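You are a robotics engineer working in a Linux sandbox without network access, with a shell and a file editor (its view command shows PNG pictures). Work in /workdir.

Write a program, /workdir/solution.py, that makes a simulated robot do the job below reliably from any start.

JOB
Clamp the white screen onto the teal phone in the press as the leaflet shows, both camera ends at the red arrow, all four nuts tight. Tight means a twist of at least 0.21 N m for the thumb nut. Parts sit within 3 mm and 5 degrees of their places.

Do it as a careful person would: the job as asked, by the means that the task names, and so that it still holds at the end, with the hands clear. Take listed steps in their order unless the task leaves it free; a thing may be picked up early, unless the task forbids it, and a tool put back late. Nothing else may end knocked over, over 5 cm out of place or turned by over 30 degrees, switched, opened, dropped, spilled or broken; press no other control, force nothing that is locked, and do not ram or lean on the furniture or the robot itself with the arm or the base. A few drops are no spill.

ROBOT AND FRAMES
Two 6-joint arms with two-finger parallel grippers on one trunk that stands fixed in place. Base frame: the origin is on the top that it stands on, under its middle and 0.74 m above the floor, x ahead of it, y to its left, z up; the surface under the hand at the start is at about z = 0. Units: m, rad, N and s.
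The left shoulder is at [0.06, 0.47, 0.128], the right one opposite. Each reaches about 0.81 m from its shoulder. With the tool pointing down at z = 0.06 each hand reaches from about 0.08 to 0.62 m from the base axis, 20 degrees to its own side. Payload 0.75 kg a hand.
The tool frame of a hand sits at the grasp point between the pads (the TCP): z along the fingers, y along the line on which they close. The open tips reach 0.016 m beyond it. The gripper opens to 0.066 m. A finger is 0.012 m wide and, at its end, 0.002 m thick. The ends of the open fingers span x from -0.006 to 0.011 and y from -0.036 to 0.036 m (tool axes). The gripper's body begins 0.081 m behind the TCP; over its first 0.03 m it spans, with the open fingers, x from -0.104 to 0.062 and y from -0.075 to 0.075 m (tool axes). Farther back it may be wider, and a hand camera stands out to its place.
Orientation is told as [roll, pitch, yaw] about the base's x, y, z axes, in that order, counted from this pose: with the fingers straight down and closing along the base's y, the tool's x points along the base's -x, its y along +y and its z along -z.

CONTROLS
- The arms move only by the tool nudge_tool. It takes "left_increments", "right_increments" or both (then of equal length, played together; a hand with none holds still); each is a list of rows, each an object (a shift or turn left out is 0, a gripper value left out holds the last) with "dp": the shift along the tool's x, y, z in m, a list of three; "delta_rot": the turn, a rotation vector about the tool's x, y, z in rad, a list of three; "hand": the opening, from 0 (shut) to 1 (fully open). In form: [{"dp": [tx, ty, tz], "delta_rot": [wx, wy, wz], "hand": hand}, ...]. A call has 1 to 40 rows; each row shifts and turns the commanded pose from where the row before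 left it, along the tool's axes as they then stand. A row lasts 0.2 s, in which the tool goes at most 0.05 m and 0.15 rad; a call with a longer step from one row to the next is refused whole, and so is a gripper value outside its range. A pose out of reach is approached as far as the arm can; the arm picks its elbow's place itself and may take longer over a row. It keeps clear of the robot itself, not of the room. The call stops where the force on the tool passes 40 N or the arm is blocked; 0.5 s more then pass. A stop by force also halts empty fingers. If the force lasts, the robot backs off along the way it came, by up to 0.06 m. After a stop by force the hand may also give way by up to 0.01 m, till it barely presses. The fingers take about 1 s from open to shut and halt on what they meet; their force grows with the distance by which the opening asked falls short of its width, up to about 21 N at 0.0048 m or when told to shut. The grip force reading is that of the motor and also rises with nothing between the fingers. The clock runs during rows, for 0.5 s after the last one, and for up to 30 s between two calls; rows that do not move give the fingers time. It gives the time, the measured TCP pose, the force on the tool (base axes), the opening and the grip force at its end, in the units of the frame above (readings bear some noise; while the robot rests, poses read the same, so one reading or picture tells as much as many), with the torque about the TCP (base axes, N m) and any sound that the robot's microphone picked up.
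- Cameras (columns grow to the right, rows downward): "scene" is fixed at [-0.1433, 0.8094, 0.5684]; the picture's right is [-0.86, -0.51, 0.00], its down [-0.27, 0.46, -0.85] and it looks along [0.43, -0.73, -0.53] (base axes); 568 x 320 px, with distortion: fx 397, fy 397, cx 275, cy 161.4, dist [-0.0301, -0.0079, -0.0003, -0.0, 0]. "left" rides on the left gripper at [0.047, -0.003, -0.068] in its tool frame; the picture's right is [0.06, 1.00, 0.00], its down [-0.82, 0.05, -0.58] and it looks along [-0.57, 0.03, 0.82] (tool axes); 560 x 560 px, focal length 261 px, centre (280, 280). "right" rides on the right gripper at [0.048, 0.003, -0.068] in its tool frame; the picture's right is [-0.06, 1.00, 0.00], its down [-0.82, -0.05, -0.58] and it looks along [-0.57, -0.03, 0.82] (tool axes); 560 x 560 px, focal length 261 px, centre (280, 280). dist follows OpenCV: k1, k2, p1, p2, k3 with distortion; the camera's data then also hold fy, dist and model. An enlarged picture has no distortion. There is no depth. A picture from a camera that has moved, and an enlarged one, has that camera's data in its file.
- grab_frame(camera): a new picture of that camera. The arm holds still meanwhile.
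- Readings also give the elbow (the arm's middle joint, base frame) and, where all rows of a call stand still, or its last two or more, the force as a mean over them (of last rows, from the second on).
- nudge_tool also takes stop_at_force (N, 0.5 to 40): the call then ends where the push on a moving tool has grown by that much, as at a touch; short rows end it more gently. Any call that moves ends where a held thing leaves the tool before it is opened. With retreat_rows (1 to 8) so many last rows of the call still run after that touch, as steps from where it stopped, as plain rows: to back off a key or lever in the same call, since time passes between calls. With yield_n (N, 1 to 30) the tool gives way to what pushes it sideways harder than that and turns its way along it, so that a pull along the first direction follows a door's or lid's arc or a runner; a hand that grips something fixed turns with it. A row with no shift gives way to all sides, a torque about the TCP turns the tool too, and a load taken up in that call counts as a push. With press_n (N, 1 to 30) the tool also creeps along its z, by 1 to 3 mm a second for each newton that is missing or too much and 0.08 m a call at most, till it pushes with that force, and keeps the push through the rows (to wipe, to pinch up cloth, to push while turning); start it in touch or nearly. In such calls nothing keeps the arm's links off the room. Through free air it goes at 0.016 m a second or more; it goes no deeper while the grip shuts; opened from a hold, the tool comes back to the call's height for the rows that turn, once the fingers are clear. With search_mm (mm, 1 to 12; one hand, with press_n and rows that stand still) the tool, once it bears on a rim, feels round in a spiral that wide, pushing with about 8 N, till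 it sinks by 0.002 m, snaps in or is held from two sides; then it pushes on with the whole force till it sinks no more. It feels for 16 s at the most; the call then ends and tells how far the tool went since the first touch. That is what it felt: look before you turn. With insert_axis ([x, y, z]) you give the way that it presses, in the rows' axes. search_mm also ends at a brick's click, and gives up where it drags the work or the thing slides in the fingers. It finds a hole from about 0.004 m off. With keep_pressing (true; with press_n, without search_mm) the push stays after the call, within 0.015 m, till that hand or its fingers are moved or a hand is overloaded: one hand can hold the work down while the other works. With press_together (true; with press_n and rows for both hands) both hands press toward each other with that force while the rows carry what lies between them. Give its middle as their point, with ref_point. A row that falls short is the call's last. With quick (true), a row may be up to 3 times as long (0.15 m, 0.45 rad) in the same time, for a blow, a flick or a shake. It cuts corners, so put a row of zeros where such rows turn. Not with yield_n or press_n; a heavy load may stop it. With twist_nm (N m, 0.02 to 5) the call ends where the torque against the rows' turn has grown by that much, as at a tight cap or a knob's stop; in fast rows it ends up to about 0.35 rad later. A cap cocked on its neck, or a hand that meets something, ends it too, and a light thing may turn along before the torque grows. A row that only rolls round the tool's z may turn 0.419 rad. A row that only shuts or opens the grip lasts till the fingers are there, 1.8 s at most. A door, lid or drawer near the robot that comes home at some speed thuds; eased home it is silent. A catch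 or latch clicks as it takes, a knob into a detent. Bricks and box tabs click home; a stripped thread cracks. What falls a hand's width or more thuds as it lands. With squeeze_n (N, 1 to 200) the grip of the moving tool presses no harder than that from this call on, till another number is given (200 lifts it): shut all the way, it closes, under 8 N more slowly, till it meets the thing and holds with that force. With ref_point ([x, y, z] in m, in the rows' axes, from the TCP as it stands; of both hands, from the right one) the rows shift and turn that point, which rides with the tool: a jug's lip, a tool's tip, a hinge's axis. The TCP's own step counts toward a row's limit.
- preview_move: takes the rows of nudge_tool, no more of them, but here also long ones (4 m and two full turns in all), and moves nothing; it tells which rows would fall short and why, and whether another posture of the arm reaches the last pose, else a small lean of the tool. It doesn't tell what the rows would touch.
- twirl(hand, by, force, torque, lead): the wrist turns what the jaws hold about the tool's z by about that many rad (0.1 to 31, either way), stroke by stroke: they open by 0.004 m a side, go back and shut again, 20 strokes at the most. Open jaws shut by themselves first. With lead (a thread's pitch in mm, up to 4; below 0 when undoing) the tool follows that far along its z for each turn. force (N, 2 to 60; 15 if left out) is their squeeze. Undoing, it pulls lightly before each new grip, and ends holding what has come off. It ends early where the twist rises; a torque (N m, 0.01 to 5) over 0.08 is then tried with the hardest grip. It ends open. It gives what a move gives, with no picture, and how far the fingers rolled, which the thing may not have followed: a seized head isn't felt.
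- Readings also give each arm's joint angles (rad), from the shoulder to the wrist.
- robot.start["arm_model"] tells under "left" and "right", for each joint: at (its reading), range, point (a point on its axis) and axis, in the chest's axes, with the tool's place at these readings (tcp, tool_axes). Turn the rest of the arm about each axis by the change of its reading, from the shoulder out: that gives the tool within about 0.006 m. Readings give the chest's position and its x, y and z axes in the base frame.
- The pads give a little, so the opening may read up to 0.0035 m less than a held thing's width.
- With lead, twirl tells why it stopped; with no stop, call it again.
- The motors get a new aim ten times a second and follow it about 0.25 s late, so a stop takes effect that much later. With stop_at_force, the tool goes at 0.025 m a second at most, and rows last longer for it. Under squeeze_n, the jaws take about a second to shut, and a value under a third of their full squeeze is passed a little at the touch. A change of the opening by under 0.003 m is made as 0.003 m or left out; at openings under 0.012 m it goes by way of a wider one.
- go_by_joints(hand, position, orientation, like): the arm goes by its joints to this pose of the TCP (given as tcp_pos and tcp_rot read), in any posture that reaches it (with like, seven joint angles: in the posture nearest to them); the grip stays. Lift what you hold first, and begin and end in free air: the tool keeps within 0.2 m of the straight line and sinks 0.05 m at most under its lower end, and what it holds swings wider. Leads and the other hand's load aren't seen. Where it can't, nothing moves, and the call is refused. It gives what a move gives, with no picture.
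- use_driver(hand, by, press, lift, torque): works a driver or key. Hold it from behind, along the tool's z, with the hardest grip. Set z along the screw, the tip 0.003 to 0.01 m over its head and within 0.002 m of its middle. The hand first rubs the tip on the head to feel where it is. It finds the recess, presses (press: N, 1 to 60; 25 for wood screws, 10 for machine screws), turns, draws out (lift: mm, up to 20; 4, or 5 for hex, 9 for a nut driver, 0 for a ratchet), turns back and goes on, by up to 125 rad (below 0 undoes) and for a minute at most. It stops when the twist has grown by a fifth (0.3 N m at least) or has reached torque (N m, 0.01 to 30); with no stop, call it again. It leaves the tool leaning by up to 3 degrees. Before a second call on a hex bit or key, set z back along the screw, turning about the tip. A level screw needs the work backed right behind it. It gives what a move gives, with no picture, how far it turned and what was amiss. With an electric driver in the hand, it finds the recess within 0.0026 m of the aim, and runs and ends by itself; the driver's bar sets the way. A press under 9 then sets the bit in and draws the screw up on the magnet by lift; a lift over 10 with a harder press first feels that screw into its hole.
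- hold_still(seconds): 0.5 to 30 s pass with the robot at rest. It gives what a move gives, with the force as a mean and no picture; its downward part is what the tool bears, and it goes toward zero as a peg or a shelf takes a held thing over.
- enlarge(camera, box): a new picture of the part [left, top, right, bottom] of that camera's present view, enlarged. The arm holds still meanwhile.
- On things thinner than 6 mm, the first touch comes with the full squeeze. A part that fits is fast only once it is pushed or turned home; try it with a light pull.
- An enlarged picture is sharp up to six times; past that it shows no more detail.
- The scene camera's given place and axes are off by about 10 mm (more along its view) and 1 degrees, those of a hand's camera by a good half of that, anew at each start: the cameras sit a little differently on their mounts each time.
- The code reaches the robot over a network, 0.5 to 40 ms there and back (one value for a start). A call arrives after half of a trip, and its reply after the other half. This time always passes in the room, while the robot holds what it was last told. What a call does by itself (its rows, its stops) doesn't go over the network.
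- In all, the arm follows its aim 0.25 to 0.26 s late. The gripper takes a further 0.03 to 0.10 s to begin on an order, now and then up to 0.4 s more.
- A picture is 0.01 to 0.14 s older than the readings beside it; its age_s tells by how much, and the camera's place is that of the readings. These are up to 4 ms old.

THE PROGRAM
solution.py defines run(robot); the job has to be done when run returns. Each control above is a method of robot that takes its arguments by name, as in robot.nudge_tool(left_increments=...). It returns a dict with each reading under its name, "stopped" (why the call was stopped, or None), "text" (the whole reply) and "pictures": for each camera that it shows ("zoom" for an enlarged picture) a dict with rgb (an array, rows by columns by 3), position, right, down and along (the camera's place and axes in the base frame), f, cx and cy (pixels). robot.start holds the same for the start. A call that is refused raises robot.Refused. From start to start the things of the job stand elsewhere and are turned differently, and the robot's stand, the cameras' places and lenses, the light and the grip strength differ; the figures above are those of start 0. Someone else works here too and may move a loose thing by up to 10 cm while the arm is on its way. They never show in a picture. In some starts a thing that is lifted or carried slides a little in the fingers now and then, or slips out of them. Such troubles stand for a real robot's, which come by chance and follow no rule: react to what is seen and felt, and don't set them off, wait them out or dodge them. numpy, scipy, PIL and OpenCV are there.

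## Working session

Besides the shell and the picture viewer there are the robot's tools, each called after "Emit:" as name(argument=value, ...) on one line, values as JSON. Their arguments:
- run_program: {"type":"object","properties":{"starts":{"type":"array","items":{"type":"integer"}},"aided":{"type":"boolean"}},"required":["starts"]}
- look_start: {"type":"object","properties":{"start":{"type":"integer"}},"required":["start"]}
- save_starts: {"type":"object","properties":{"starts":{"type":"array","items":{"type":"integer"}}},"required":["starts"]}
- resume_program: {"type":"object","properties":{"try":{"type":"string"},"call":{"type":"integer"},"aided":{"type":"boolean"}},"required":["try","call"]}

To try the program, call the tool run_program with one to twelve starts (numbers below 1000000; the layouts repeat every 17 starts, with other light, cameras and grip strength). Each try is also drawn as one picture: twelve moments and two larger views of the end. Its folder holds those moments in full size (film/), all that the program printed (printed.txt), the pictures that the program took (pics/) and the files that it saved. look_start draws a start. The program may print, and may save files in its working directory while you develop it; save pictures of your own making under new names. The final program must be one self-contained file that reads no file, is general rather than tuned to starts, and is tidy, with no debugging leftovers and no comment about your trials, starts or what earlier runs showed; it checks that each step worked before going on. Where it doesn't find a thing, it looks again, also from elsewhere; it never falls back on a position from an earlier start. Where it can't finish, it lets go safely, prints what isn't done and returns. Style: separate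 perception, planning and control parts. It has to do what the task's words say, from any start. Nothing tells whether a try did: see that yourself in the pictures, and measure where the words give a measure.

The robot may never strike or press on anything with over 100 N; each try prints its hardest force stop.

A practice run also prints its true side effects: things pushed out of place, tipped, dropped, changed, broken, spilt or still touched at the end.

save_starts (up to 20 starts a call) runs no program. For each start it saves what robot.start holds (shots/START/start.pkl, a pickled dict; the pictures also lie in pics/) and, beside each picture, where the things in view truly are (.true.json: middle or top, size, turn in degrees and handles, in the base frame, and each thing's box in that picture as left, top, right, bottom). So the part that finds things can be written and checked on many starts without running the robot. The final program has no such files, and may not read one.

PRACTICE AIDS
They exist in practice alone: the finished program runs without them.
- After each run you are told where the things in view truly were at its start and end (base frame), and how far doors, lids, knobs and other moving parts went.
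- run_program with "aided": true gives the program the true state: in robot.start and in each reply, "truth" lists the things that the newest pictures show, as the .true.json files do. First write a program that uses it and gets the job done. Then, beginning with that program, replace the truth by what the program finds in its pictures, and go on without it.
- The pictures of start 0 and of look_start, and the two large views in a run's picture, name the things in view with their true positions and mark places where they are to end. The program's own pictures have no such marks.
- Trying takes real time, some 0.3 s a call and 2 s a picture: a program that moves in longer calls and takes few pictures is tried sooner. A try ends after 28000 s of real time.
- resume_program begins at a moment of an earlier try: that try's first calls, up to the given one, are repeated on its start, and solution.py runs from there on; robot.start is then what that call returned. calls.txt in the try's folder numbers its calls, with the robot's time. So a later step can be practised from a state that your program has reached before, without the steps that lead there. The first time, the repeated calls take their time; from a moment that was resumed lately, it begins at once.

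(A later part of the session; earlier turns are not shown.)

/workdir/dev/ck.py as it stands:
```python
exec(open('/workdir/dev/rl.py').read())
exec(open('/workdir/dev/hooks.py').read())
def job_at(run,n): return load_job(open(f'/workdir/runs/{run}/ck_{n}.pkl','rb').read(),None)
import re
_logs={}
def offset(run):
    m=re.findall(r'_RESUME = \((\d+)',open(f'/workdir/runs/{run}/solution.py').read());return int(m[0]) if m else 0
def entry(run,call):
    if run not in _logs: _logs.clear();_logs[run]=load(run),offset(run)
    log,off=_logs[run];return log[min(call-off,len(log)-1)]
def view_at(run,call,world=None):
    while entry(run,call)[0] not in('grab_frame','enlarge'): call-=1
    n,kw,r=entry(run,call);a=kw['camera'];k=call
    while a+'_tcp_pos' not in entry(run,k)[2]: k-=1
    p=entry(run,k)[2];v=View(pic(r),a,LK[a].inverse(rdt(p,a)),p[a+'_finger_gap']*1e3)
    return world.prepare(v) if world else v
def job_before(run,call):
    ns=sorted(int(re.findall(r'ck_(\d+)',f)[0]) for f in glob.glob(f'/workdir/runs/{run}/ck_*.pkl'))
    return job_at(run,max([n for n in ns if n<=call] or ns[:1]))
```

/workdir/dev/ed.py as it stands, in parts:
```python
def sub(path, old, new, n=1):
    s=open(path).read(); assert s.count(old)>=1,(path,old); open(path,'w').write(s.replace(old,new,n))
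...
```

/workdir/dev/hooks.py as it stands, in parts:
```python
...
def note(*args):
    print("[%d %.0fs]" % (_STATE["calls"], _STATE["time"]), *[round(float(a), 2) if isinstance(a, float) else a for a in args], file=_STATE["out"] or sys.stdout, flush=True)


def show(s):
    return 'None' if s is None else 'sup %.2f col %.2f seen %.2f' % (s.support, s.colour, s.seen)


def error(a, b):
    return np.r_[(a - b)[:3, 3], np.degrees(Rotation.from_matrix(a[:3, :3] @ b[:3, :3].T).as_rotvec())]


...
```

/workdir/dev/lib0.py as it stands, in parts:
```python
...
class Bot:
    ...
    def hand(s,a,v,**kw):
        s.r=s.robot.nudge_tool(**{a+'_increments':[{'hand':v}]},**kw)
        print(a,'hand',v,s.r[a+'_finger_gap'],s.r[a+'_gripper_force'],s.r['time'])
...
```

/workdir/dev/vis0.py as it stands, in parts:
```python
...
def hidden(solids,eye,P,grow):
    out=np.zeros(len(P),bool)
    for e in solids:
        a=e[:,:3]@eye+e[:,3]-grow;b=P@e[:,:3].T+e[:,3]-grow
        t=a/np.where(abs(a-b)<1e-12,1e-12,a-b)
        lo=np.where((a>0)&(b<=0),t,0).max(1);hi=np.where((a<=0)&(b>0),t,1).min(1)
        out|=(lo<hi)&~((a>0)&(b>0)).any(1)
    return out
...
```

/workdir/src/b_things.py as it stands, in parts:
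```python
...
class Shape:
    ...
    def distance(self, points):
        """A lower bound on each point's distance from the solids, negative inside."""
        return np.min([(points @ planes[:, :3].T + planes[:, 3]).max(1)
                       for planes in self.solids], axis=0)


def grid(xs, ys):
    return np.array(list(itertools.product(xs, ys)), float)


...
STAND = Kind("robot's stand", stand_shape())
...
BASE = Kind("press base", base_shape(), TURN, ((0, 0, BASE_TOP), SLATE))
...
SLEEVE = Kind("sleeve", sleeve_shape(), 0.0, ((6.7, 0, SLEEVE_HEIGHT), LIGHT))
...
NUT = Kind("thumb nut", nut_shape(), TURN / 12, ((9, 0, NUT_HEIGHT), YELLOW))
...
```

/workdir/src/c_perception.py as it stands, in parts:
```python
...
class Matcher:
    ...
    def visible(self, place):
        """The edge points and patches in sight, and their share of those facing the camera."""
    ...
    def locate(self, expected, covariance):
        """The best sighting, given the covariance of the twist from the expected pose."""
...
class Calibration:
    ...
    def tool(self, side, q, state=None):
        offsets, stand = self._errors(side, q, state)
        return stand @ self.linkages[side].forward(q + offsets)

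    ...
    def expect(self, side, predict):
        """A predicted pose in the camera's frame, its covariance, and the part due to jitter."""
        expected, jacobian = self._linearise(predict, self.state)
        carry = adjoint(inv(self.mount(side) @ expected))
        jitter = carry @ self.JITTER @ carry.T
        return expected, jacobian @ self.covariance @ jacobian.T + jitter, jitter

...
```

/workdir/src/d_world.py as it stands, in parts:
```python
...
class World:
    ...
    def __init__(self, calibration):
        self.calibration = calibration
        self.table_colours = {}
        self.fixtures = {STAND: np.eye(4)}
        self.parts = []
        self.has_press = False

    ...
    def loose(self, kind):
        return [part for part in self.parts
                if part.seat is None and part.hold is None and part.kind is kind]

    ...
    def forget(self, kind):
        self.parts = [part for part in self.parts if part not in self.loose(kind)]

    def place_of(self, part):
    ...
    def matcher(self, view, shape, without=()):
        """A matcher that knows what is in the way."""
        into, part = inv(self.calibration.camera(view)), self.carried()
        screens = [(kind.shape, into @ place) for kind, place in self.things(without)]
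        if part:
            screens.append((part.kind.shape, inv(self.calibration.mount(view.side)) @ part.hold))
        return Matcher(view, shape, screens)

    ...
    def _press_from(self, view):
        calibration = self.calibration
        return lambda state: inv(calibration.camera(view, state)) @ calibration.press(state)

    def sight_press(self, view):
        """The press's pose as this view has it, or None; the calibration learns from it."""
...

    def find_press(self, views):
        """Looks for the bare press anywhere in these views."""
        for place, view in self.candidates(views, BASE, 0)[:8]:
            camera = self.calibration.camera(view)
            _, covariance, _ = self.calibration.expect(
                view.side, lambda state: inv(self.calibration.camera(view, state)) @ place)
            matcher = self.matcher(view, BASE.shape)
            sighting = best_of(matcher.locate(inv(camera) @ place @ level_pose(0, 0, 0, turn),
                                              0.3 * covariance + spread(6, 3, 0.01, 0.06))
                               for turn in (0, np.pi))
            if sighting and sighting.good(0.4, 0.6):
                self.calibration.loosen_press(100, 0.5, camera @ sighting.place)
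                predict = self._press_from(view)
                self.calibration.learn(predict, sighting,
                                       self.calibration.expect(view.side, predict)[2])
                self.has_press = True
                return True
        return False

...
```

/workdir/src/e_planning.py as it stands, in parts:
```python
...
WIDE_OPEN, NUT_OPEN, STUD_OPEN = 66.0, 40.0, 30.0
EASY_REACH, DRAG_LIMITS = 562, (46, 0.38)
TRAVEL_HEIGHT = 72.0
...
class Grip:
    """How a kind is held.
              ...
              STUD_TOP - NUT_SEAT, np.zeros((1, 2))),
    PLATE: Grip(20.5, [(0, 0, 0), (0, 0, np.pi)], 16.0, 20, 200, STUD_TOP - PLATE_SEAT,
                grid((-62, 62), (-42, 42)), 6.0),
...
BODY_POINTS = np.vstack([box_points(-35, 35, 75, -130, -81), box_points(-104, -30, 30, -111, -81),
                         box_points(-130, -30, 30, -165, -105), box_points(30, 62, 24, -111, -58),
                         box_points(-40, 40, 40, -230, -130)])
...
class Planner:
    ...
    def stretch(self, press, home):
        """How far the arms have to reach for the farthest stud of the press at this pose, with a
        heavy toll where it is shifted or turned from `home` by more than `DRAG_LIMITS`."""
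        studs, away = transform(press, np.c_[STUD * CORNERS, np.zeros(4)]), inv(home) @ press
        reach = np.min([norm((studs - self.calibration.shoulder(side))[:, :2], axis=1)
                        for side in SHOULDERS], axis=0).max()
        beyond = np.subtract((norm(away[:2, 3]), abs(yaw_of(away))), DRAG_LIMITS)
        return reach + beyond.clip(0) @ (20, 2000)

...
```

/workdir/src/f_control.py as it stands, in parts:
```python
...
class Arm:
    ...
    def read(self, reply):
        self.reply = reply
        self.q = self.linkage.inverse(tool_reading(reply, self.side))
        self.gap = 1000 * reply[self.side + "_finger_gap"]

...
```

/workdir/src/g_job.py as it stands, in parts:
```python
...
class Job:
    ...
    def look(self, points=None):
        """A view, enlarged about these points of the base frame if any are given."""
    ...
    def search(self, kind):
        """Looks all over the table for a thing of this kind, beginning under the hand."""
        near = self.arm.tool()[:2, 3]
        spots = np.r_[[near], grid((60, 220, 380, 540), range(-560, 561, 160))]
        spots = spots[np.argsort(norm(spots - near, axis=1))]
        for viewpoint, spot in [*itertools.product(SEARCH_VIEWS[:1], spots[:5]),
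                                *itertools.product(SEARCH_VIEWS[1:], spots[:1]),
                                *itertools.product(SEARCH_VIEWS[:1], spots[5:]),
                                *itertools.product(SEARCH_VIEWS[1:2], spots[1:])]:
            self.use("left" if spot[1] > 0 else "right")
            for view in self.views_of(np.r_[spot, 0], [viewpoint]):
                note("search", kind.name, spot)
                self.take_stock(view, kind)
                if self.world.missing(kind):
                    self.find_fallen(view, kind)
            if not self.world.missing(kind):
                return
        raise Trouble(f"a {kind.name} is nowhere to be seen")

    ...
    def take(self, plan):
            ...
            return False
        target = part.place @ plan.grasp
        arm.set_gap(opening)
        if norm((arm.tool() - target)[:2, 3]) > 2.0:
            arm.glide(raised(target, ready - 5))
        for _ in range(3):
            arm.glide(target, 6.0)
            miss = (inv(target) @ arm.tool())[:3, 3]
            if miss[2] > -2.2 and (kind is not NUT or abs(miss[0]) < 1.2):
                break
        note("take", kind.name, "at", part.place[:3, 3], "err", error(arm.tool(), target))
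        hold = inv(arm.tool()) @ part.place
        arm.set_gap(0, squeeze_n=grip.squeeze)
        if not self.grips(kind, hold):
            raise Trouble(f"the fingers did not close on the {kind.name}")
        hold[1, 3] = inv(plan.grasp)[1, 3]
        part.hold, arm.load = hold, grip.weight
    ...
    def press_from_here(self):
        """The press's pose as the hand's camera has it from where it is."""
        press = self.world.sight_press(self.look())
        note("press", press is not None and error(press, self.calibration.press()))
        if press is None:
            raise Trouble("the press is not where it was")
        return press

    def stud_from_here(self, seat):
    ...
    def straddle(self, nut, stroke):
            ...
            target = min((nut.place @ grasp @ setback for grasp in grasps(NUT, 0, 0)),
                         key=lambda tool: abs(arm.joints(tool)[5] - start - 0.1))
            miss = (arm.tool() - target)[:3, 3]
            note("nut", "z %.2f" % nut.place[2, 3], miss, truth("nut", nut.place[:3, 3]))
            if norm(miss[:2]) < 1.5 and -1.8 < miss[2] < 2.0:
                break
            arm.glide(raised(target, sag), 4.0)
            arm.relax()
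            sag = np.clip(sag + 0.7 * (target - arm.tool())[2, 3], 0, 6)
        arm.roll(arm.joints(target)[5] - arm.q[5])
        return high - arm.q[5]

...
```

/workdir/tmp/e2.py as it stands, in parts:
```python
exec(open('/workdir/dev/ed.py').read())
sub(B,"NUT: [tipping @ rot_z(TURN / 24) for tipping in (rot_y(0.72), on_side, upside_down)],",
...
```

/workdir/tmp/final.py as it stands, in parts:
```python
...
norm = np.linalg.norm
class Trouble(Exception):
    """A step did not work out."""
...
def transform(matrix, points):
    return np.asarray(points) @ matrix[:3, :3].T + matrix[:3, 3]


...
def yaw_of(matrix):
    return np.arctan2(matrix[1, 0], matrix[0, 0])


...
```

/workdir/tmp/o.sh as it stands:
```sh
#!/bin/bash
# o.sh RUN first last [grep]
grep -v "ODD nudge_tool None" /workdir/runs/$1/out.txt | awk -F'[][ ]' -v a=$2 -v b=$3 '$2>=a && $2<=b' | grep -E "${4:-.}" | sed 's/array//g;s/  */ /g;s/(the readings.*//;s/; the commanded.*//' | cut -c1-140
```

```bash
cd /workdir && grep -n "STAND" -B2 -A8 src/b_things.py | head -60; cat > tmp/q2.py <<'E'
exec(open('/workdir/dev/ck.py').read())
run='039_start19'
job=job_before(run,461)
for c in (461,498,688,428,719):
    v=view_at(run,c,job.world)
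    part=job.world.loose(SLEEVE)[0]
    cal=job.calibration
    m=job.world.matcher(v,BASE.shape,[BASE])
    exp,cov,j=cal.expect(v.side,job.world._press_from(v))
    s=m.locate(exp,2*cov)
    print(c,m.visible(exp)[2],show(s))
for c in (444,447,450,472,475,482,485,488,509,512,672,675,678):
    n,kw,r=entry(run,c)
    T=rdt(r,'right')
    print(c,n,T[:3,3].round(),STAND.shape.distance(transform(T,BODY_POINTS)).min().round(1),'short' if 'out of reach' in r['text'] else '')
E
python tmp/q2.py
```

```text
397-
398-TURN = 2 * np.pi
399:STAND = Kind("robot's stand", stand_shape())
400-LEAFLET = Kind("leaflet", leaflet_shape())
401-MAT = Kind("mat", mat_shape())
402-BASE = Kind("press base", base_shape(), TURN, ((0, 0, BASE_TOP), SLATE))
403-BLOCK = Kind("corner block", block_shape(), TURN, ((0, 0, 12), BLUE))
404-PAD = Kind("silicone pad", flat_shape(4.0, RED), TURN / 2, ((0, 0, 4), RED), REST_HEIGHT)
405-PHONE = Kind("phone", phone_shape(), TURN, ((-37, 0, 6.5), TEAL), REST_HEIGHT)
406-BEZEL = Kind("bezel", bezel_shape(), TURN / 2, ((0, 27.5, 2), BLACK), REST_HEIGHT)
407-SCREEN = Kind("screen", screen_shape(), TURN, ((-41, 18, 3), RED), REST_HEIGHT)
461 0.14411764705882352 sup 0.58 col 0.88 seen 0.14
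498 0.14411764705882352 sup 0.89 col 0.86 seen 0.14
688 0.14201183431952663 sup 0.80 col 0.88 seen 0.14
428 0.3827893175074184 sup 0.79 col 0.88 seen 0.37
719 0.4035608308605341 sup 0.90 col 0.81 seen 0.41
444 nudge_tool [ 125. -346.   98.] 48.5 
447 nudge_tool [ 121. -346.   46.] 32.4 
450 nudge_tool [ 120. -346.   45.] 31.9 
472 nudge_tool [ 130. -344.   99.] 46.4 
475 nudge_tool [ 130. -344.   97.] 46.5 short
482 nudge_tool [ 116. -348.   95.] 40.4 
485 nudge_tool [ 116. -349.   46.] 27.0 
488 nudge_tool [ 116. -350.   44.] 25.4 
509 nudge_tool [ 134. -346.  101.] 28.1 
512 nudge_tool [ 134. -346.  100.] 27.8 short
672 nudge_tool [ 125. -348.   97.] 48.8 
675 nudge_tool [ 123. -345.   46.] 34.6 
678 nudge_tool [ 122. -346.   45.] 33.9 
```

```bash
cd /workdir && cat tmp/s5.py; for r in 039_start33 039_start30 039_start18 039_start19 039_start20 039_start21 038_start34 038_start39 038_start41 038_start44 038_start46 038_start49; do echo == $r; bash tmp/o.sh $r 0 200 "stretch|check press|TROUBLE|ODD" | head -14; done
```

```text
exec(open('/workdir/dev/ck.py').read())
import time
for run in ('030_start16','030_start13','038_start46','038_start41'):
    job=job_before(run,0);home=job.calibration.press();t=time.time();p=job.planner.drag(home)
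    print(run,job.planner.stretch(home,home),p and (p[0],len(p[2]),job.planner.stretch(p[2][-1],home),error(p[2][-1],home)),time.time()-t)
== 039_start33
[63 108s] stretch 609.56 [0. 0. 0. 0. 0. 0.] ('left', 14)
[84 147s] ODD nudge_tool stopped in row 2 (left hand): the arm was blocked
[90 155s] check press [6.38 8.49 0. 0. 0. 3.63] [(([374., 3., 28.]), 8.0, 0, [0.0, 0.056])]
[90 155s] stretch 591.27 [-24.26 3.73 0. 0. 0. 9.93] ('left', 7)
[119 187s] check press [-1.84 -1.77 0. 0. 0. 0.26] [(([351., -12., 28.]), 9.0, 0, [0.0, 0.056])]
[119 187s] stretch 598.16 [-46.2 -11. 0. 0. 0. 10.88] ('right', 2)
[136 216s] check press [-0.03 0.26 0. 0. 0. 0.27] [(([351., -11., 28.]), 8.0, 0, [0.0, 0.056])]
[136 216s] stretch 568.85 [-45.25 -8.08 0. 0. 0. 10.18] None
== 039_start30
[57 90s] stretch 594.92 [0. 0. 0. 0. 0. 0.] ('left', 9)
[65 115s] ODD nudge_tool stopped in row 2 (left hand): the force on the tool passed its limit at 40 N 
[71 122s] check press [1.29 0.17 0. 0. 0. 0.14] [(([439., -32., 28.]), 97.0, 0, [0.0, 0.056])]
[71 122s] stretch 586.89 [-4.01 2.91 0. 0. 0. 1.98] ('right', 9)
[92 151s] check press [-0.89 0.3 0. 0. 0. -0.04] [(([418., -7., 28.]), 95.0, 0, [0.0, 0.056])]
[92 151s] stretch 557.96 [-24.8 27.65 0. 0. 0. 0.02] None
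[180 290s] ODD nudge_tool stopped in row 3 (left hand): it sank and bears again, or is held from two sides
== 039_start18
[69 118s] stretch 489.15 [0. 0. 0. 0. 0. 0.] None
[155 245s] ODD nudge_tool stopped in row 3 (right hand): it sank and bears again, or is held from two sides
== 039_start19
[63 106s] stretch 544.74 [0. 0. 0. 0. 0. 0.] None
[180 266s] ODD nudge_tool stopped in row 3 (right hand): it sank and bears again, or is held from two sides
== 039_start20
[69 124s] stretch 508.28 [0. 0. 0. 0. 0. 0.] None
[95 184s] ODD nudge_tool stopped in row 3 (right hand): it sank and bears again, or is held from two sides
[125 223s] ODD nudge_tool stopped in row 3 (right hand): it sank and bears again, or is held from two sides
== 039_start21
[63 105s] stretch 586.41 [0. 0. 0. 0. 0. 0.] ('right', 11)
[97 161s] check press [-2.07 5.77 0. 0. 0. 0.73] [(([381., -28., 28.]), -83.0, 0, [0.0, 0.056])]
[97 161s] stretch 537.79 [-11.26 40.05 0. 0. 0. 7.08] None
== 038_start34
[57 91s] stretch 556.73 [0. 0. 0. 0. 0. 0.] False
[197 309s] ODD nudge_tool stopped in row 3 (left hand): it sank and bears again, or is held from two sides
== 038_start39
[75 135s] stretch 524.1 [0. 0. 0. 0. 0. 0.] False
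[159 269s] ODD nudge_tool stopped in row 3 (right hand): it sank and bears again, or is held from two sides
== 038_start41
[69 120s] stretch 573.67 [0. 0. 0. 0. 0. 0.] ('right', 7)
[92 168s] check press [ 2.37 -0.11 0. 0. 0. 0.19] [(([289., -16., 28.]), 0.0, 0, [0.0, 0.056])]
[92 168s] stretch 547.26 [-10.6 15.92 0. 0. 0. 4.42] False
[179 275s] ODD nudge_tool stopped in row 3 (left hand): it sank and bears again, or is held from two sides
== 038_start44
[63 105s] stretch 540.42 [0. 0. 0. 0. 0. 0.] False
== 038_start46
[57 93s] stretch 608.51 [0. 0. 0. 0. 0. 0.] ('left', 15)
[94 147s] check press [-0.82 -1.54 0. 0. 0. -2.23] [(([351., 32., 28.]), -88.0, 0, [0.0, 0.056])]
[94 147s] stretch 540.69 [-31.29 -29.28 0. 0. 0. -15.28] False
[149 224s] ODD nudge_tool stopped in row 3 (right hand): it sank and bears again, or is held from two sides
[184 270s] ODD nudge_tool stopped in row 3 (right hand): it sank and bears again, or is held from two sides
== 038_start49
[69 121s] stretch 515.27 [0. 0. 0. 0. 0. 0.] False
```

```bash
cd /workdir && cat tmp/st2.py; python tmp/st2.py 039_start33 039_start30 039_start18 039_start19 039_start20 039_start21 | cut -c1-200 | head -80
```

```text
import re,sys,numpy as np,collections
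for run in sys.argv[1:]:
    groups=[];cur=[];last=-99
    for l in open(f'/workdir/runs/{run}/out.txt'):
        m=re.match(r'\[(\d+) .*nut z ([\d.]+) \[(.*?)\]',l)
        if m:
            c=int(m[1]);v=[float(x) for x in m[3].split()]
            if c-last>4 and cur: groups.append(cur);cur=[]
            cur.append((c,v));last=c
    groups.append(cur)
    print(run,collections.Counter(len(g) for g in groups))
    for g in groups:
        if len(g)>=4: print('   ',g[0][0],' | '.join(' '.join('%.1f'%x for x in v) for c,v in g))
039_start33 Counter({1: 14, 4: 8, 2: 6, 3: 3})
    642 0.2 -0.2 2.0 | 0.6 1.9 -1.0 | -0.6 -1.0 2.2 | -0.3 0.4 -3.4
    893 0.7 -0.6 -3.4 | 0.8 -3.0 -6.5 | -1.5 -0.8 1.6 | 2.5 0.1 7.1
    954 0.1 0.5 5.0 | -0.7 0.0 -4.4 | 0.1 0.7 6.8 | -0.5 -0.9 -2.4
    1090 2.8 -2.1 1.1 | 0.7 -1.2 2.7 | 0.2 1.2 -3.0 | 1.1 -0.8 1.6
    1109 1.7 -1.4 5.8 | 1.5 -0.5 1.7 | 0.1 0.7 -2.1 | 0.5 0.0 3.0
    1208 -1.7 1.4 2.9 | 0.9 0.3 2.5 | 0.1 -1.3 3.8 | -0.6 0.1 -0.9
    1240 -0.3 -5.0 -2.3 | 0.3 -4.0 -2.4 | -0.3 1.8 -2.5 | 1.3 -1.7 0.3
    1274 -1.1 -0.4 -2.2 | 1.8 0.6 -2.2 | 0.5 2.4 -2.1 | 1.4 1.9 5.7
039_start30 Counter({1: 18, 2: 6, 3: 2, 4: 2})
    890 0.8 -1.6 -1.9 | 1.0 1.2 0.5 | -0.1 0.1 -3.8 | 1.5 0.8 1.7
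    1205 3.2 -1.0 -0.6 | 1.0 -1.7 -1.7 | 2.5 -0.2 -1.3 | 1.3 0.3 0.8
039_start18 Counter({1: 17, 2: 9, 4: 2, 3: 1})
    553 1.6 -0.9 -1.5 | 1.2 0.1 -2.0 | 1.8 1.8 4.5 | 1.0 -1.2 -1.6
    1120 -0.1 -2.9 0.1 | 1.7 1.6 0.5 | 0.3 -2.2 -0.7 | 0.7 0.5 0.3
039_start19 Counter({1: 17, 2: 7, 4: 4, 3: 3})
    1239 -1.5 -0.2 2.0 | 0.3 1.1 -2.1 | -0.0 -1.3 5.2 | 0.9 -0.4 1.1
    1272 0.8 -0.8 2.4 | -0.2 0.2 -3.7 | 0.1 0.3 -2.0 | -0.7 1.1 0.0
    1396 -0.2 -3.5 -2.4 | -0.1 -0.4 -2.8 | 0.2 -1.5 1.5 | -0.6 -1.3 1.2
    1507 0.7 -3.9 -1.9 | 1.7 0.0 1.5 | 0.8 -1.3 -2.2 | 0.3 -1.5 -0.4
039_start20 Counter({1: 19, 2: 7, 3: 2})
039_start21 Counter({1: 18, 2: 9, 3: 2, 4: 1})
    805 0.2 -1.5 -0.4 | 0.3 2.3 0.5 | -0.9 -1.1 -2.8 | 0.5 1.6 3.3
```

```bash
cd /workdir && grep -n "TROUBLE" runs/039_start*/out.txt runs/038_start*/out.txt | cut -c1-160
```

```text
runs/039_start19/out.txt:230:[461 613s] TROUBLE the press is not where it was
runs/039_start19/out.txt:236:[475 641s] TROUBLE the arm fell short
runs/039_start19/out.txt:246:[498 679s] TROUBLE the press is not where it was
runs/039_start19/out.txt:252:[512 708s] TROUBLE the arm fell short
runs/039_start19/out.txt:288:[552 782s] TROUBLE no arm can bring a sleeve to its seat
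runs/039_start19/out.txt:416:[688 1041s] TROUBLE the press is not where it was
runs/039_start20/out.txt:161:[360 526s] TROUBLE the cushion is not in its seat
runs/039_start20/out.txt:258:[542 759s] TROUBLE the fingers did not close on the pressure plate
runs/039_start20/out.txt:263:[558 787s] TROUBLE the fingers did not close on the pressure plate
runs/039_start21/out.txt:94:[253 366s] TROUBLE the silicone pad is not in its seat
runs/039_start21/out.txt:100:[271 397s] TROUBLE as the silicone pad is held, the fingers do not fit into the press
runs/039_start21/out.txt:115:[308 472s] TROUBLE as the silicone pad is held, the fingers do not fit into the press
runs/039_start30/out.txt:163:[374 548s] TROUBLE the cushion is not in its seat
runs/038_start34/out.txt:141:[312 453s] TROUBLE stopped in row 6 (left hand): the held thing left the tool; the commanded pose is now the measured one
runs/038_start39/out.txt:242:[500 723s] TROUBLE the fingers did not close on the pressure plate
runs/038_start39/out.txt:394:[813 1163s] TROUBLE the nut sits askew in the fingers
runs/038_start41/out.txt:79:[227 344s] TROUBLE as the corner block is held, the fingers do not fit into the press
runs/038_start44/out.txt:470:[964 1287s] TROUBLE the nut sits askew in the fingers
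runs/038_start46/out.txt:321:[683 908s] TROUBLE the nut sits askew in the fingers
```

```bash
cd /workdir && bash tmp/o.sh 039_start20 325 385; echo; bash tmp/o.sh 039_start20 530 590; echo; bash tmp/o.sh 039_start21 225 345; echo; bash tmp/o.sh 039_start30 345 400
```

```text
[325 487s] change [ 6.54 -0.7 0. ] [0. 0. 0.12]
[328 490s] change [ 6.77 -0.79 0.75] [-0. 0. 0.04]
[330 493s] take cushion at [424.19 182. 11.75] err [-0.26 0.03 0.97 0.1 -0.05 0.18]
[334 497s] hold [-5.54 0.16 2.48 0.73 -0.11 0.01] gap 56.2 SLID
[335 503s] arrived [ 1.69 1.21 -3.86 1.05 -0.76 0.31] bend 0.93
[337 503s] hold [ 0.24 -0.09 0.02 -0.67 0.2 0.12] gap 56.2 
[339 504s] press [ 0.04 -0.18 0.06 0.09 -0.03 -0.01]
[342 507s] press [0.13 0.12 0.24 0.02 0. 0.04]
[344 508s] hold [ 0.38 -0.02 -0.26 -0.66 -0.19 0.1 ] gap 56.2 
[344 508s] ready [-0.46 0.53 11.93 0.77 -0.32 0.01] [-1.8 0.04 15.44]
[351 516s] above [0.03 1.08 8.58 0.23 0.13 0.1 ]
[352 518s] down [0.51 0.92 3.78 0.24 0.12 0.27]
[355 522s] checkpoint
[357 522s] RESULT cushion sup 1.00 col 1.00 seen 0.78 [-1.78 2.67 1.3 0.58 0.54 -0.04]
[360 526s] RESULT cushion sup 0.95 col 1.00 seen 1.00 [-1.63 2.71 2.36 0.26 1.19 0.07]
[360 526s] TROUBLE the cushion is not in its seat
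[363 530s] PLAN cushion right cost 0.69 tilt 0 seat [298.66 -57.18]
[369 542s] change [-0.22 0.38 -2.04] [-0. 0. -0.1]
[372 544s] change [-0.01 0.29 -1.97] [ 0. 0. -0.11]
[374 546s] take cushion at [296.9 -54.69 33.38] err [-1.03 -0.16 -1.73 -0.11 0.21 0.15]
[378 550s] hold [-0.06 0.01 -0.77 0.17 -1.2 0.01] gap 57.8 
[379 552s] arrived [-0.76 -0.19 -4.75 -0.47 0.41 0.07] bend 1.16
[381 552s] hold [-0. -0.01 -0.03 -0.01 0.02 0.02] gap 57.8 
[383 553s] press [-0.44 0.17 0.01 0.07 0.01 -0.02]

[536 751s] change [-0.55 0.44 0. ] [0. 0. 0.05]
[539 754s] change [-0.75 0.49 -1.25] [ 0. -0. -0.06]
[541 758s] take pressure plate at [ 559.16 -406.76 -1.25] err [ 0.59 0.35 -2.42 -0.1 0.27 -0.21]
[542 759s] TROUBLE the fingers did not close on the pressure plate
[545 764s] PLAN pressure plate right cost 0.56 tilt 0 seat [297.92 -57.42]
[551 777s] change [ 1.73 -0.01 1.25] [-0. 0. 0.06]
[554 781s] change [1.49 0.13 0.4 ] [-0. 0. 0.06]
[557 785s] take pressure plate at [ 558.22 -405.6 -0.85] err [-0.8 0.67 -5.83 -0.08 0.64 0.02]
[558 787s] TROUBLE the fingers did not close on the pressure plate
[564 798s] check press [0.3 0.03 0. 0. 0. 0.02] [(([302., -53., 28.]), 134.0, 0, [0.0, 0.056])]
[564 798s] PLAN pressure plate right cost 0.63 tilt 12 seat [298.12 -57.22]
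[570 811s] change [-0.88 0.72 0.85] [ 0. 0. -0.04]
[573 814s] change [-1.08 0.82 -0.16] [-0. 0. -0.15]
[575 818s] take pressure plate at [ 558.15 -406.96 -1.01] err [-1.42 -0.34 -1.19 -0.28 0.44 0.3 ]
[579 822s] hold [-0.05 0.15 -1.07 0.08 0.28 -0.3 ] gap 19.8 
[580 830s] arrived [ 1.44 0.8 7.14 0.14 -1.63 0.09] bend 1.17
[582 831s] hold [-0.07 -0.13 0.27 0.26 -0.09 0.01] gap 19.8 
[582 831s] ready [ 1.28 0.76 54.69 0.38 -1.75 0.03] [ 6.38 0.03 30.6 ]
[586 836s] above [ 0.76 -0.21 18.9 -0.39 -0.17 0.1 ]
[587 838s] try [-0.47 -0.87 1.76 -0.57 0.2 0.01]
[587 838s] in [-0.47 -0.87 1.76 -0.57 0.2 0.01]
[588 839s] down [ 0.73 0.07 -0.11 0.03 -0.01 -0.01]

[226 338s] change [-1.11 -0.73 -1.38] [-0. 0. -0.26]
[229 341s] take silicone pad at [242.86 191.46 9.62] err [-0.81 1.1 0.31 -0. 0.52 0.36]
[233 346s] hold [-2.99 -0.03 0.11 -0.22 -0.04 -0.01] gap 57.3 SLID
[234 350s] arrived [ 0.91 0.93 -8.17 0.94 0.4 0.44] bend 0.84
[236 350s] hold [ 0.36 0.07 -0.09 0.43 -0.06 -0.13] gap 57.3 
[238 351s] press [ 0. -0.38 -0.04 -0.11 -0.06 0.01]
[241 354s] press [-0.2 0. -0.07 -0.07 -0.01 0.03]
[243 355s] hold [ 0.4 -0.03 -0.25 0.01 -0.07 0.06] gap 57.3 
[243 355s] ready [-0.24 2.1 23.28 0.32 0.46 -0.38] [-0.88 0.01 12.83]
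[244 356s] above [ 0.76 0.31 21.77 0.1 0.03 0.02]
[245 357s] down [ 0.82 -2.16 8.49 -0.28 -0.14 0.04]
[248 362s] checkpoint
[250 362s] RESULT silicone pad sup 1.00 col 1.00 seen 0.75 [ 0.91 -3.68 9.57 -9.03 -1.14 0.32]
[253 366s] RESULT silicone pad sup 1.00 col 1.00 seen 0.97 [ 0.85 -4.23 9.98 -8.18 -1.63 0.44]
[253 366s] TROUBLE the silicone pad is not in its seat
[256 370s] PLAN silicone pad right cost 2.26 tilt 18 seat [380.91 -23.77]
[262 388s] change [ 0.61 -0. -0.23] [ 0.39 0.24 -0.05]
[265 390s] change [ 0.07 -0.1 0.06] [0.64 0.06 0.06]
[267 393s] take silicone pad at [381.86 -27.92 27.53] err [ 0.94 -0.92 -2.81 -0.34 0.14 -0.15]
[271 397s] hold [-1.48 -0.14 -1.3 0.23 0.37 -0.5 ] gap 57.3 
[271 397s] TROUBLE as the silicone pad is held, the fingers do not fit into the press
[281 409s] check press [0.26 0.48 0. 0. 0. 0.12] [(([381., -28., 28.]), -83.0, 0, [0.0, 0.056])]
[281 409s] PLAN silicone pad left cost 2.28 tilt 18 seat [381.17 -23.29]
[287 427s] DOUBT silicone pad None
[287 427s] FOUND sup 0.72 col 0.69 seen 0.72 (([378.15, -29.54, 37.6 ]), ([ 0.39, -0.09, 0.92]))
[287 427s] change [ 3.67 6.76 -29.81] [ -4.82 -31.89 6.47]
[287 427s] PLAN silicone pad right cost 2.03 tilt 6 seat [381.17 -23.29]
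[293 444s] DOUBT silicone pad None
[293 444s] FOUND sup 0.95 col 1.00 seen 1.00 (([383.83, -26.79, 18.29]), ([-0.16, -0.03, 0.99]))
[293 444s] change [-13.51 -2.82 -32.51] [ 2.96 31.94 -3.58]
[293 444s] PLAN silicone pad left cost 2.28 tilt 18 seat [381.17 -23.29]
[299 462s] change [-0.21 0.03 -0.39] [-0.31 0.31 0.06]
[302 464s] change [ 0.46 0.09 -0.48] [-0.45 0.24 0.07]
[304 468s] take silicone pad at [383.81 -26.72 28.18] err [ 1.74 0.13 -3. 0.03 0.42 0.11]
[308 472s] hold [-0.12 -0.1 0.1 -0.23 0.79 0.63] gap 57.3 
[308 472s] TROUBLE as the silicone pad is held, the fingers do not fit into the press
[313 478s] hold [ 0.26 0.12 -0.04 0.51 0.06 -0.17] gap 57.3 
[315 482s] put down [139.64 59.46 -0. ] [ 0. -0. 1.] [-0.38 -0.48 8.16 -0.55 0.08 1. ]
[318 486s] PLAN silicone pad left cost 4.42 tilt 18 seat [381.17 -23.29]
[323 497s] change [ 0.45 -0.06 -0.69] [-0. -0. 0.23]
[326 500s] change [ 0.21 0.17 -0.49] [-0. -0. 0.24]
[330 505s] take silicone pad at [139.44 59.63 -0.49] err [ 0.21 -1.2 5.42 -0.67 -0.04 -0.21]
[334 510s] hold [-0.46 0.02 0.46 0.09 -0. 0.16] gap 57.3 
[335 514s] arrived [ 0.9 1.34 -7.82 0.39 0.86 0.26] bend 0.83
[337 514s] hold [ 0.46 0. -0.26 -0.08 -0.17 0.03] gap 57.3 
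[339 515s] press [-0.13 -0.23 -0.03 -0.03 -0.07 -0.03]
[342 518s] press [-0.22 -0.18 0.05 -0.06 -0.11 0.01]
[344 519s] hold [ 0.48 0.02 -0.28 0.12 -0.13 -0.01] gap 57.3 
[344 519s] ready [-0.93 0.89 23.73 0.64 0.62 -0.26] [ 6.04 0.04 17. ]
[345 520s] above [-0.16 -0.21 20.09 0.07 0.2 0.13]

[345 519s] change [ 0.69 -1.65 0. ] [ 0. 0. -0.01]
[348 523s] change [-0.18 -1.86 0.86] [0. 0. 0.]
[350 525s] take cushion at [405.93 199.22 11.86] err [ 0.04 -0.93 0.2 -0.15 -0.02 -0.31]
[354 530s] hold [-3.72 0.03 1.47 -0.07 -0.23 0.17] gap 56.1 SLID
[355 533s] arrived [ 2.6 0.08 -4.54 0.93 -0.17 0.05] bend 0.72
[357 534s] hold [-0.06 0.01 0.13 0.04 0.04 -0. ] gap 56.1 
[359 535s] press [ 0.18 -0.84 0.22 -0.03 -0.1 0.04]
[362 537s] press [-0.02 -0.51 0.19 0. 0.02 -0.01]
[364 538s] hold [ 0.1 -0. -0.08 -0.05 0.03 0.06] gap 56.1 
[364 538s] ready [-0.85 -0.56 14.01 -0.08 -0.04 0. ] [ 0.13 0.04 13.68]
[365 539s] above [-0.05 -0.07 4.21 0.1 0. -0.03]
[366 540s] down [ 0.06 -0.17 4.13 -0.02 -0. -0.14]
[369 544s] checkpoint
[371 545s] RESULT cushion sup 1.00 col 1.00 seen 0.73 [-0.31 2.95 1.13 1.71 0.14 -0.18]
[374 548s] RESULT cushion sup 0.85 col 1.00 seen 0.99 [-0.65 3.33 1.57 1.71 -1.12 0.05]
[374 548s] TROUBLE the cushion is not in its seat
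[377 552s] PLAN cushion right cost 1.90 tilt 18 seat [416.28 -9.81]
[383 569s] change [-0.7 -0.26 0.48] [-0. -0. -0.16]
[386 571s] change [-0.12 -0.31 0.08] [ 0. -0. -0.2]
[388 574s] take cushion at [415.9 -6.67 34.64] err [-0.81 0.01 -4.66 -0.61 0.35 0.09]
[392 578s] hold [-0.08 -0.04 -0.1 -0.34 -1.69 -0.09] gap 57.8 
[393 579s] arrived [-0.22 0.92 -2.74 -0.02 0.23 -0.32] bend 0.75
[395 580s] hold [-0.01 0.04 -0.02 0.21 0.01 -0.06] gap 57.8 
[397 581s] press [-0.06 0.25 0.28 -0.09 0.11 -0. ]
[400 583s] press [ 0.05 0.23 0.12 0.03 -0.01 0.04]
```

```bash
cd /workdir && grep -n "def plate_shape" -A22 src/b_things.py; grep -n "^PLATE\|PLATE_" src/b_things.py; grep -h "take pressure plate" -A1 runs/03[0589]_start*/out.txt | grep -v "^--" | sed 's/array//g;s/  */ /g' | cut -c1-130; cat dev/ed.py; cat tmp/s3.py
```

```text
208:def plate_shape():
209-    shape = Shape()
210-    top = PLATE_THICKNESS
211-    shape.border(-100, 100, -60, 60, top - 0.7, 3, (36, 22))
212-    for corner in CORNERS:
213-        shape.ring(4.9, top, 12, STUD * corner)
214-    shape.prism(rectangle(-100, 100, -60, 60), 0, top - 0.7)
215-    shape.solid([(*point, z) for z, inset in ((top, 1), (13, 0), (36.6, 0), (39, 1), (40, 3.3))
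216-                 for point in rounded_rectangle(28 - inset, 10 - inset, 6 - inset)])
217-    for (sx, sy), z in zip(CORNERS, (13.2, 13.2, 36.6, 36.6)):
218-        shape.rod(6, (22 * sx, 4 * sy, 16), (22 * sx, 4 * sy, 34), 4)
219-        shape.rod(3.3, (24.7 * sx, -4, z), (24.7 * sx, 4, z), 8)
220-        shape.rod(3.3, (-21, 6.7 * sx, z), (21, 6.7 * sx, z), 6)
221-    shape.prism(circle(14, 8), top, top + 4)
222-    shape.paint(LIGHT, grid(np.linspace(-70, 70, 6), (-54, -34, 34, 54)), top)
223-    shape.paint(LIGHT, grid((-94, -74, -54, 54, 74, 94), (-22, 0, 22)), top)
224-    shape.paint(BLACK, grid(np.linspace(-18, 18, 6), (-2, 2)), 40)
225-    return shape
226-
227-
228-def closed_press_shape():
229-    """What is to be seen of the press once its plate is on."""
230-    shape = Shape()
12:BLOCK_HEIGHT, SLEEVE_HEIGHT, NUT_HEIGHT, PLATE_THICKNESS = 24.0, 21.0, 15.0, 10.0
13:PLATE_SEAT, NUT_SEAT, PITCH, REST_HEIGHT = 39.0, 49.0, 1.25, 11.0
210:    top = PLATE_THICKNESS
231:    top = PLATE_SEAT + PLATE_THICKNESS
234:    shape.prism(rectangle(-100, 100, -60, 60), PLATE_SEAT, top - 0.7)
410:PLATE = Kind("pressure plate", plate_shape(), TURN / 2, ((0, 0, 40), BLACK))
445:        return [level_pose(0, 0, PLATE_SEAT)]
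[516 722s] take pressure plate at [ 468.15 -286.06 -0.41] err [-1.08 0.88 0.1 0.2 0.1 0.07]
[520 726s] hold [-0.77 0.04 -1.45 -0.14 -0.39 0.05] gap 19.7 
[555 792s] take pressure plate at [ 444.07 -287.29 -0.3 ] err [ 0.58 0.78 -0.14 0.01 -0.2 -0.01]
[559 796s] hold [-1.34 -0.02 -1.19 0.43 -0.14 0.06] gap 19.8 
[531 741s] take pressure plate at [ 471.16 -289.09 -0.03] err [ 0.29 0.85 0.96 0.1 -0.24 -0.14]
[535 745s] hold [ 0.38 0.03 -0.72 -0.03 0.01 0.14] gap 19.8 
[532 780s] take pressure plate at [ 448.89 -280.51 0.99] err [-0.27 -1.01 -1.29 0.23 0.06 -0.05]
[534 785s] ODD nudge_tool stopped in row 10 (right hand): the held thing left the tool; the commanded pose is now the measured one
[551 814s] take pressure plate at [ 452.4 -280.81 0.57] err [ 0.34 1.02 -1.57 -0.1 0.15 -0.02]
[555 819s] hold [-0.18 0.05 -0.5 -0.03 0.1 -0.01] gap 19.7 
[572 814s] take pressure plate at [ 438.68 -255.23 -0.72] err [-0.73 1.59 0.57 0.21 0.13 0.19]
[576 819s] hold [-1.32 -0.13 -1.12 0.38 -0.22 -0.2 ] gap 19.7 
[805 1405s] take pressure plate at [ 513.97 -313.66 -0.93] err [ 0.08 -0.84 -0.53 -0.16 -0.06 -0.03]
[809 1409s] hold [-0.02 0.06 -0.41 0.35 0.48 0.33] gap 19.8 
[643 997s] take pressure plate at [ 527.71 -298.38 -0.87] err [ 0.01 0.72 -2.35 0.08 -0.07 -0.09]
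[644 998s] TROUBLE the fingers did not close on the pressure plate
[658 1022s] take pressure plate at [ 527.88 -298.52 -0.57] err [-0.65 1.06 -5.39 -0.13 0.69 0.04]
[659 1024s] TROUBLE the fingers did not close on the pressure plate
[676 1051s] take pressure plate at [ 528.26 -297.35 -0.27] err [-0.11 -1.26 -0.46 -0.03 0.03 -0.03]
[680 1056s] hold [ 0.39 0.11 -0.63 -0.03 1.1 0.22] gap 19.7 
[546 740s] take pressure plate at [ 513.33 -315.19 -1. ] err [ 0.03 -0.37 -1.08 -0.19 0.41 0.18]
[550 744s] hold [-1.49 -0.22 0.1 0.3 0.21 0.09] gap 19.8 
[499 722s] take pressure plate at [ 512.16 -379.85 -1.79] err [ 0.64 0.1 -3.46 -0.24 0.21 0.17]
[500 723s] TROUBLE the fingers did not close on the pressure plate
[514 746s] take pressure plate at [ 511.82 -379.58 -1.39] err [-1.44 -0.57 -2.1 0.22 0.38 -0.24]
[518 750s] hold [ 0.28 0.01 -0.53 -0.21 0.51 0.01] gap 19.6 
[554 774s] take pressure plate at [ 527.49 -298.6 -1.98] err [-0.67 0.14 -0.84 -0.02 -0.01 0.15]
[558 778s] hold [ 0.36 0.29 -0.64 -0.45 0.37 -0.08] gap 19.8 
[510 680s] take pressure plate at [ 440.39 -249.68 -0.3 ] err [ 1.81 0.91 1.09 -0.07 -0. -0. ]
[514 684s] hold [-1.07 0.02 -1.19 0.11 0.84 0.11] gap 19.8 
[536 710s] take pressure plate at [ 461.21 -222.45 0.37] err [ 0.54 -1.28 -0.34 -0.18 0.14 -0.17]
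[540 714s] hold [-0.23 -0.07 -0.81 0.14 0.03 0.24] gap 19.6 
[488 686s] take pressure plate at [ 448.25 -280.46 1.01] err [-1.15 0.55 -1.06 0.14 0.21 -0.05]
[492 691s] hold [-0.91 -0.06 -0.89 -0.01 0.15 0.19] gap 19.8 
[501 685s] take pressure plate at [ 466.82 -288.74 -0.82] err [-0.5 0.19 0.49 0. 0.12 0.11]
[505 690s] hold [ 0.43 -0.03 -0.96 0.08 -0.18 -0. ] gap 19.8 
[744 1124s] take pressure plate at [ 459.99 -278.06 0.38] err [ 0.2 0.26 -0.73 -0.13 -0.13 0.28]
[748 1128s] hold [ 0.31 -0.13 -1.32 0.31 0.03 0.02] gap 19.8 
[541 758s] take pressure plate at [ 559.16 -406.76 -1.25] err [ 0.59 0.35 -2.42 -0.1 0.27 -0.21]
[542 759s] TROUBLE the fingers did not close on the pressure plate
[557 785s] take pressure plate at [ 558.22 -405.6 -0.85] err [-0.8 0.67 -5.83 -0.08 0.64 0.02]
[558 787s] TROUBLE the fingers did not close on the pressure plate
[575 818s] take pressure plate at [ 558.15 -406.96 -1.01] err [-1.42 -0.34 -1.19 -0.28 0.44 0.3 ]
[579 822s] hold [-0.05 0.15 -1.07 0.08 0.28 -0.3 ] gap 19.8 
[615 834s] take pressure plate at [ 472.16 -285.01 0.47] err [-0.19 0.46 -0.15 -0.06 0.4 -0.18]
[619 839s] hold [-0.69 -0.15 -1.25 -0.16 -0.02 0.06] gap 19.8 
[592 841s] take pressure plate at [ 444.83 -285.06 0.19] err [-0.52 0.53 -1.06 0.34 0.05 -0.1 ]
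[596 845s] hold [ 1.26 -0.13 -2.18 0.16 -0.27 0.3 ] gap 19.7 SLID
[567 770s] take pressure plate at [ 436.5 -256.39 -1.3 ] err [-1.8 1.36 0.04 -0.03 0.22 0.03]
[571 775s] hold [-0.25 0.2 -0.15 -0.31 -0.15 0.13] gap 19.8 
def sub(path, old, new, n=1):
    s=open(path).read(); assert s.count(old)>=1,(path,old); open(path,'w').write(s.replace(old,new,n))
def between(path,a,b,new):
    s=open(path).read(); i=s.index(a); j=s.index(b,i); open(path,'w').write(s[:i]+new+s[j:])
A,B,P,W,L,C,J=['/workdir/src/'+n+'.py' for n in ('a_geometry','b_things','c_perception','d_world','e_planning','f_control','g_job')]
exec(open('/workdir/dev/ck.py').read())
import sys
run,a,b,side=sys.argv[1],int(sys.argv[2]),int(sys.argv[3]),sys.argv[4]
log=load(run)
for i,n,qa,q,aim,M,r in joints(log,side):
    if a<=i<=b: print(i,n,'z %.1f aimz %.1f'%(M[2,3],aim[2,3]),'lead',np.round((qa-q)*1000),'gap %.1f'%(r[side+'_finger_gap']*1e3),r[side+'_wrist_force'],r['stopped'], 'q',q if i==a else '')
```

```bash
cd /workdir && cat > tmp/e1.py <<'E'
exec(open('/workdir/dev/ed.py').read())
sub(J,'''            sag = np.clip(sag + 0.7 * (target - arm.tool())[2, 3], 0, 6)
''','''            below = (target - arm.tool())[2, 3]
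            sag = min(sag + 0.7 * below, 4) if miss[2] < 0 < below else 0
''')
sub(J,'''            if miss[2] > -2.2 and (kind is not NUT''','''            if -2.2 < miss[2] < 2.5 and (kind is not NUT''')
sub(L,"PLATE: Grip(20.5, [(0, 0, 0), (0, 0, np.pi)], 16.0,","PLATE: Grip(20.5, [(0, 0, 0), (0, 0, np.pi)], 18.5,")
sub(J,'''        """The press's pose as the hand's camera has it from where it is."""
        press = self.world.sight_press(self.look())
        note("press", press is not None and error(press, self.calibration.press()))
        if press is None:
            raise Trouble("the press is not where it was")
        return press
''','''        """The press's pose as the hand's camera has it, or as last measured if it is hidden."""
        view = self.look()
        press = self.world.sight_press(view)
        note("press", press is not None and error(press, self.calibration.press()))
        if press is None and not self.world.hides_press(view):
            raise Trouble("the press is not where it was")
        return self.calibration.press() if press is None else press
''')
sub(W,'''    def find_press(self, views):''','''    def hides_press(self, view):
        """Whether the fingers and other things leave too little of the bare press to be found."""
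        place = self._press_from(view)(None)
        return self.matcher(view, BASE.shape, [BASE]).visible(place)[2] < 0.2

    def find_press(self, views):''')
sub(W,'''        self.parts = []
        self.has_press = False''','''        self.parts, self.forgotten = [], []
        self.has_press = False''')
sub(W,'''        self.parts = [part for part in self.parts if part not in self.loose(kind)]
''','''        self.forgotten = self.loose(kind)
        self.parts = [part for part in self.parts if part not in self.forgotten]
''')
sub(J,'''        """Looks all over the table for a thing of this kind, beginning under the hand."""
        near = self.arm.tool()[:2, 3]
        spots = np.r_[[near], grid((60, 220, 380, 540), range(-560, 561, 160))]
        spots = spots[np.argsort(norm(spots - near, axis=1))]
''','''        """Looks all over the table for a thing, first where such lay and under the hand."""
        near = self.arm.tool()[:2, 3]
        spots = grid((60, 220, 380, 540), range(-560, 561, 160))
        spots = [*(part.place[:2, 3] for part in self.world.forgotten if part.kind is kind), near,
                 *spots[np.argsort(norm(spots - near, axis=1))]]
        self.world.forgotten = []
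''')
sub(L,'''EASY_REACH, DRAG_LIMITS = 562, (46, 0.38)''','''EASY_REACH, HARD_REACH = 562, 573
EASY_SHIFT, MOST_SHIFT, MOST_TURN = 41, 46, 0.38''')
sub(L,'''        """How far the arms have to reach for the farthest stud of the press at this pose, with a
        heavy toll where it is shifted or turned from `home` by more than `DRAG_LIMITS`."""''','''        """How far the arms have to reach for the farthest stud of the press at this pose, with
        tolls where that is hard and where the press is shifted or turned far from `home`."""''')
sub(L,'''        beyond = np.subtract((norm(away[:2, 3]), abs(yaw_of(away))), DRAG_LIMITS)
        return reach + beyond.clip(0) @ (20, 2000)''','''        shift, turn = norm(away[:2, 3]), abs(yaw_of(away))
        beyond = reach - HARD_REACH, shift - EASY_SHIFT, shift - MOST_SHIFT, turn - MOST_TURN
        return reach + np.maximum(beyond, 0) @ (2, 1.5, 20, 2000)''')
E
python tmp/e1.py; grep -n "def camera\|def press\|def tool\|def mount" -A6 src/c_perception.py | head -60; cat build.sh; cat dev/hooks.py | head -120
```

```text
362:    def tool(self, side, q, state=None):
363-        offsets, stand = self._errors(side, q, state)
364-        return stand @ self.linkages[side].forward(q + offsets)
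365-
366-    def joints(self, side, tool):
367-        """The joint readings at which the tool truly has this pose, or None."""
368-        _, stand = self._errors(side, np.zeros(6), None)
--
375:    def mount(self, side, state=None):
376-        values = (self.state if state is None else state)[self.slots[side]]
377-        return self.mounts[side] @ from_twist(values[16:])
378-
379:    def camera(self, view, state=None):
380-        return self.tool(view.side, view.q, state) @ self.mount(view.side, state)
381-
382:    def press(self, state=None):
383-        x, y, yaw = (self.state if state is None else state)[:3]
384-        return level_pose(x, y, 0, yaw)
385-
386-    def loosen_press(self, shift, yaw, place=None):
387-        """Allows for the press having moved, to about `place` if that is given."""
388-        if place is not None:
#!/bin/bash
# ./build.sh            dev build      ./build.sh extra.py [ck file]   dev build with an experiment / resume
cd /workdir
cat src/*.py dev/hooks.py > solution.py
[ -n "$1" ] && [ "$1" != - ] && cat "$1" >> solution.py
[ -n "$2" ] && python - "$2" >> solution.py <<'P'
import sys,zlib,base64,re
print('_RESUME = (%s, %r)'%(re.findall(r'ck_(\d+)',sys.argv[1])[0],base64.b64encode(zlib.compress(open(sys.argv[1],'rb').read()))))
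P
python -c "exec(open('solution.py').read())" && echo built


# ---- development hooks ----
import time, pickle, io, os, sys, traceback, base64, zlib
np.set_printoptions(precision=2, suppress=True, linewidth=200)
_LOG = []
_STATE = {"calls": 0, "time": 0.0, "out": None}


def note(*args):
    print("[%d %.0fs]" % (_STATE["calls"], _STATE["time"]), *[round(float(a), 2) if isinstance(a, float) else a for a in args], file=_STATE["out"] or sys.stdout, flush=True)


def show(s):
    return 'None' if s is None else 'sup %.2f col %.2f seen %.2f' % (s.support, s.colour, s.seen)


def error(a, b):
    return np.r_[(a - b)[:3, 3], np.degrees(Rotation.from_matrix(a[:3, :3] @ b[:3, :3].T).as_rotvec())]


class _Pickler(pickle.Pickler):
    def persistent_id(self, obj):
        if isinstance(obj, Kind):
            return obj.name
        if isinstance(obj, _Recorder):
            return "robot"
        if isinstance(obj, type) and obj in (Job, Arm, World, Planner, Calibration, Linkage, Part, Transfer):
            return "class " + obj.__name__
        if isinstance(obj, np.ndarray) and obj.ndim == 3 and obj.dtype == np.uint8:
            return "rgb %d" % obj.shape[0]


def dump_job(job):
    f = io.BytesIO()
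    _Pickler(f, 2).dump(job)
    return f.getvalue()


def load_job(data, robot):
    class U(pickle.Unpickler):
        def persistent_load(self, name):
            if name == "robot":
                return robot
            if name.startswith("class "):
                return globals()[name[6:]]
            if name.startswith("rgb "):
                return np.zeros((int(name[4:]),) * 2 + (3,), np.uint8)
            return [k for k in list(globals().values()) if isinstance(k, Kind) and k.name == name][0]
    job = U(io.BytesIO(data)).load()
    job.world.fixtures = dict(job.world.fixtures)
    return job


def checkpoint(job):
    if _STATE["out"]:
        open("ck_%d.pkl" % _STATE["calls"], "wb").write(dump_job(job))
    note("checkpoint")


def _slim(r):
    r = dict(r)
    r["pictures"] = {k: {**p, "rgb": cv2.imencode(".png", p["rgb"])[1].tobytes()} for k, p in (r.get("pictures") or {}).items()}
    return r


class _Recorder:
    def __init__(self, robot):
        self._robot, self.start, self.Refused = robot, robot.start, robot.Refused
        self._file = open("log.pkl", "wb")
        pickle.dump(("start", {}, _slim(robot.start)), self._file)

    def __getattr__(self, name):
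        def call(**kw):
            _STATE["calls"] += 1
            r = getattr(self._robot, name)(**kw)
            _STATE["time"] = r.get("time", _STATE["time"])
            if r.get("truth"):
                _STATE["truth"] = r["truth"]
            pickle.dump((name, kw, _slim(r)), self._file)
            self._file.flush()
            odd = [l for l in r["text"].split("\n") if any(w in l for w in ("sound", "reach", "left the")) and "stopped in" not in l]
            if odd or r["stopped"]:
                note("ODD", name, r["stopped"], odd)
            return r
        return call


_RESUME = None


def _main(job):
    job.work()


def run(robot):
    _STATE["out"] = open("out.txt", "w")
    robot = _Recorder(robot)
    began = time.time()
    try:
        if _RESUME:
            _STATE["calls"] = _RESUME[0]
            job = load_job(zlib.decompress(base64.b64decode(_RESUME[1])), robot)
        else:
            job = Job(robot)
        _main(job)
    except Exception:
        note(traceback.format_exc())
        print(traceback.format_exc().strip().split("\n")[-1])
    note("end; real %.0f s, cpu %.0f s" % (time.time() - began, time.process_time()))


def truth(name, near=None):
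    T = [t for t in _STATE.get("truth", []) if name in t["name"]]
    if near is not None:
        T.sort(key=lambda t: norm(np.array(t["centre"]) * 1e3 - near))
    return [(np.array(t["centre"]) * 1e3, t["yaw"], t["tilt"], t["foot_top_z"]) for t in T[:1]]


def brief(r):
```

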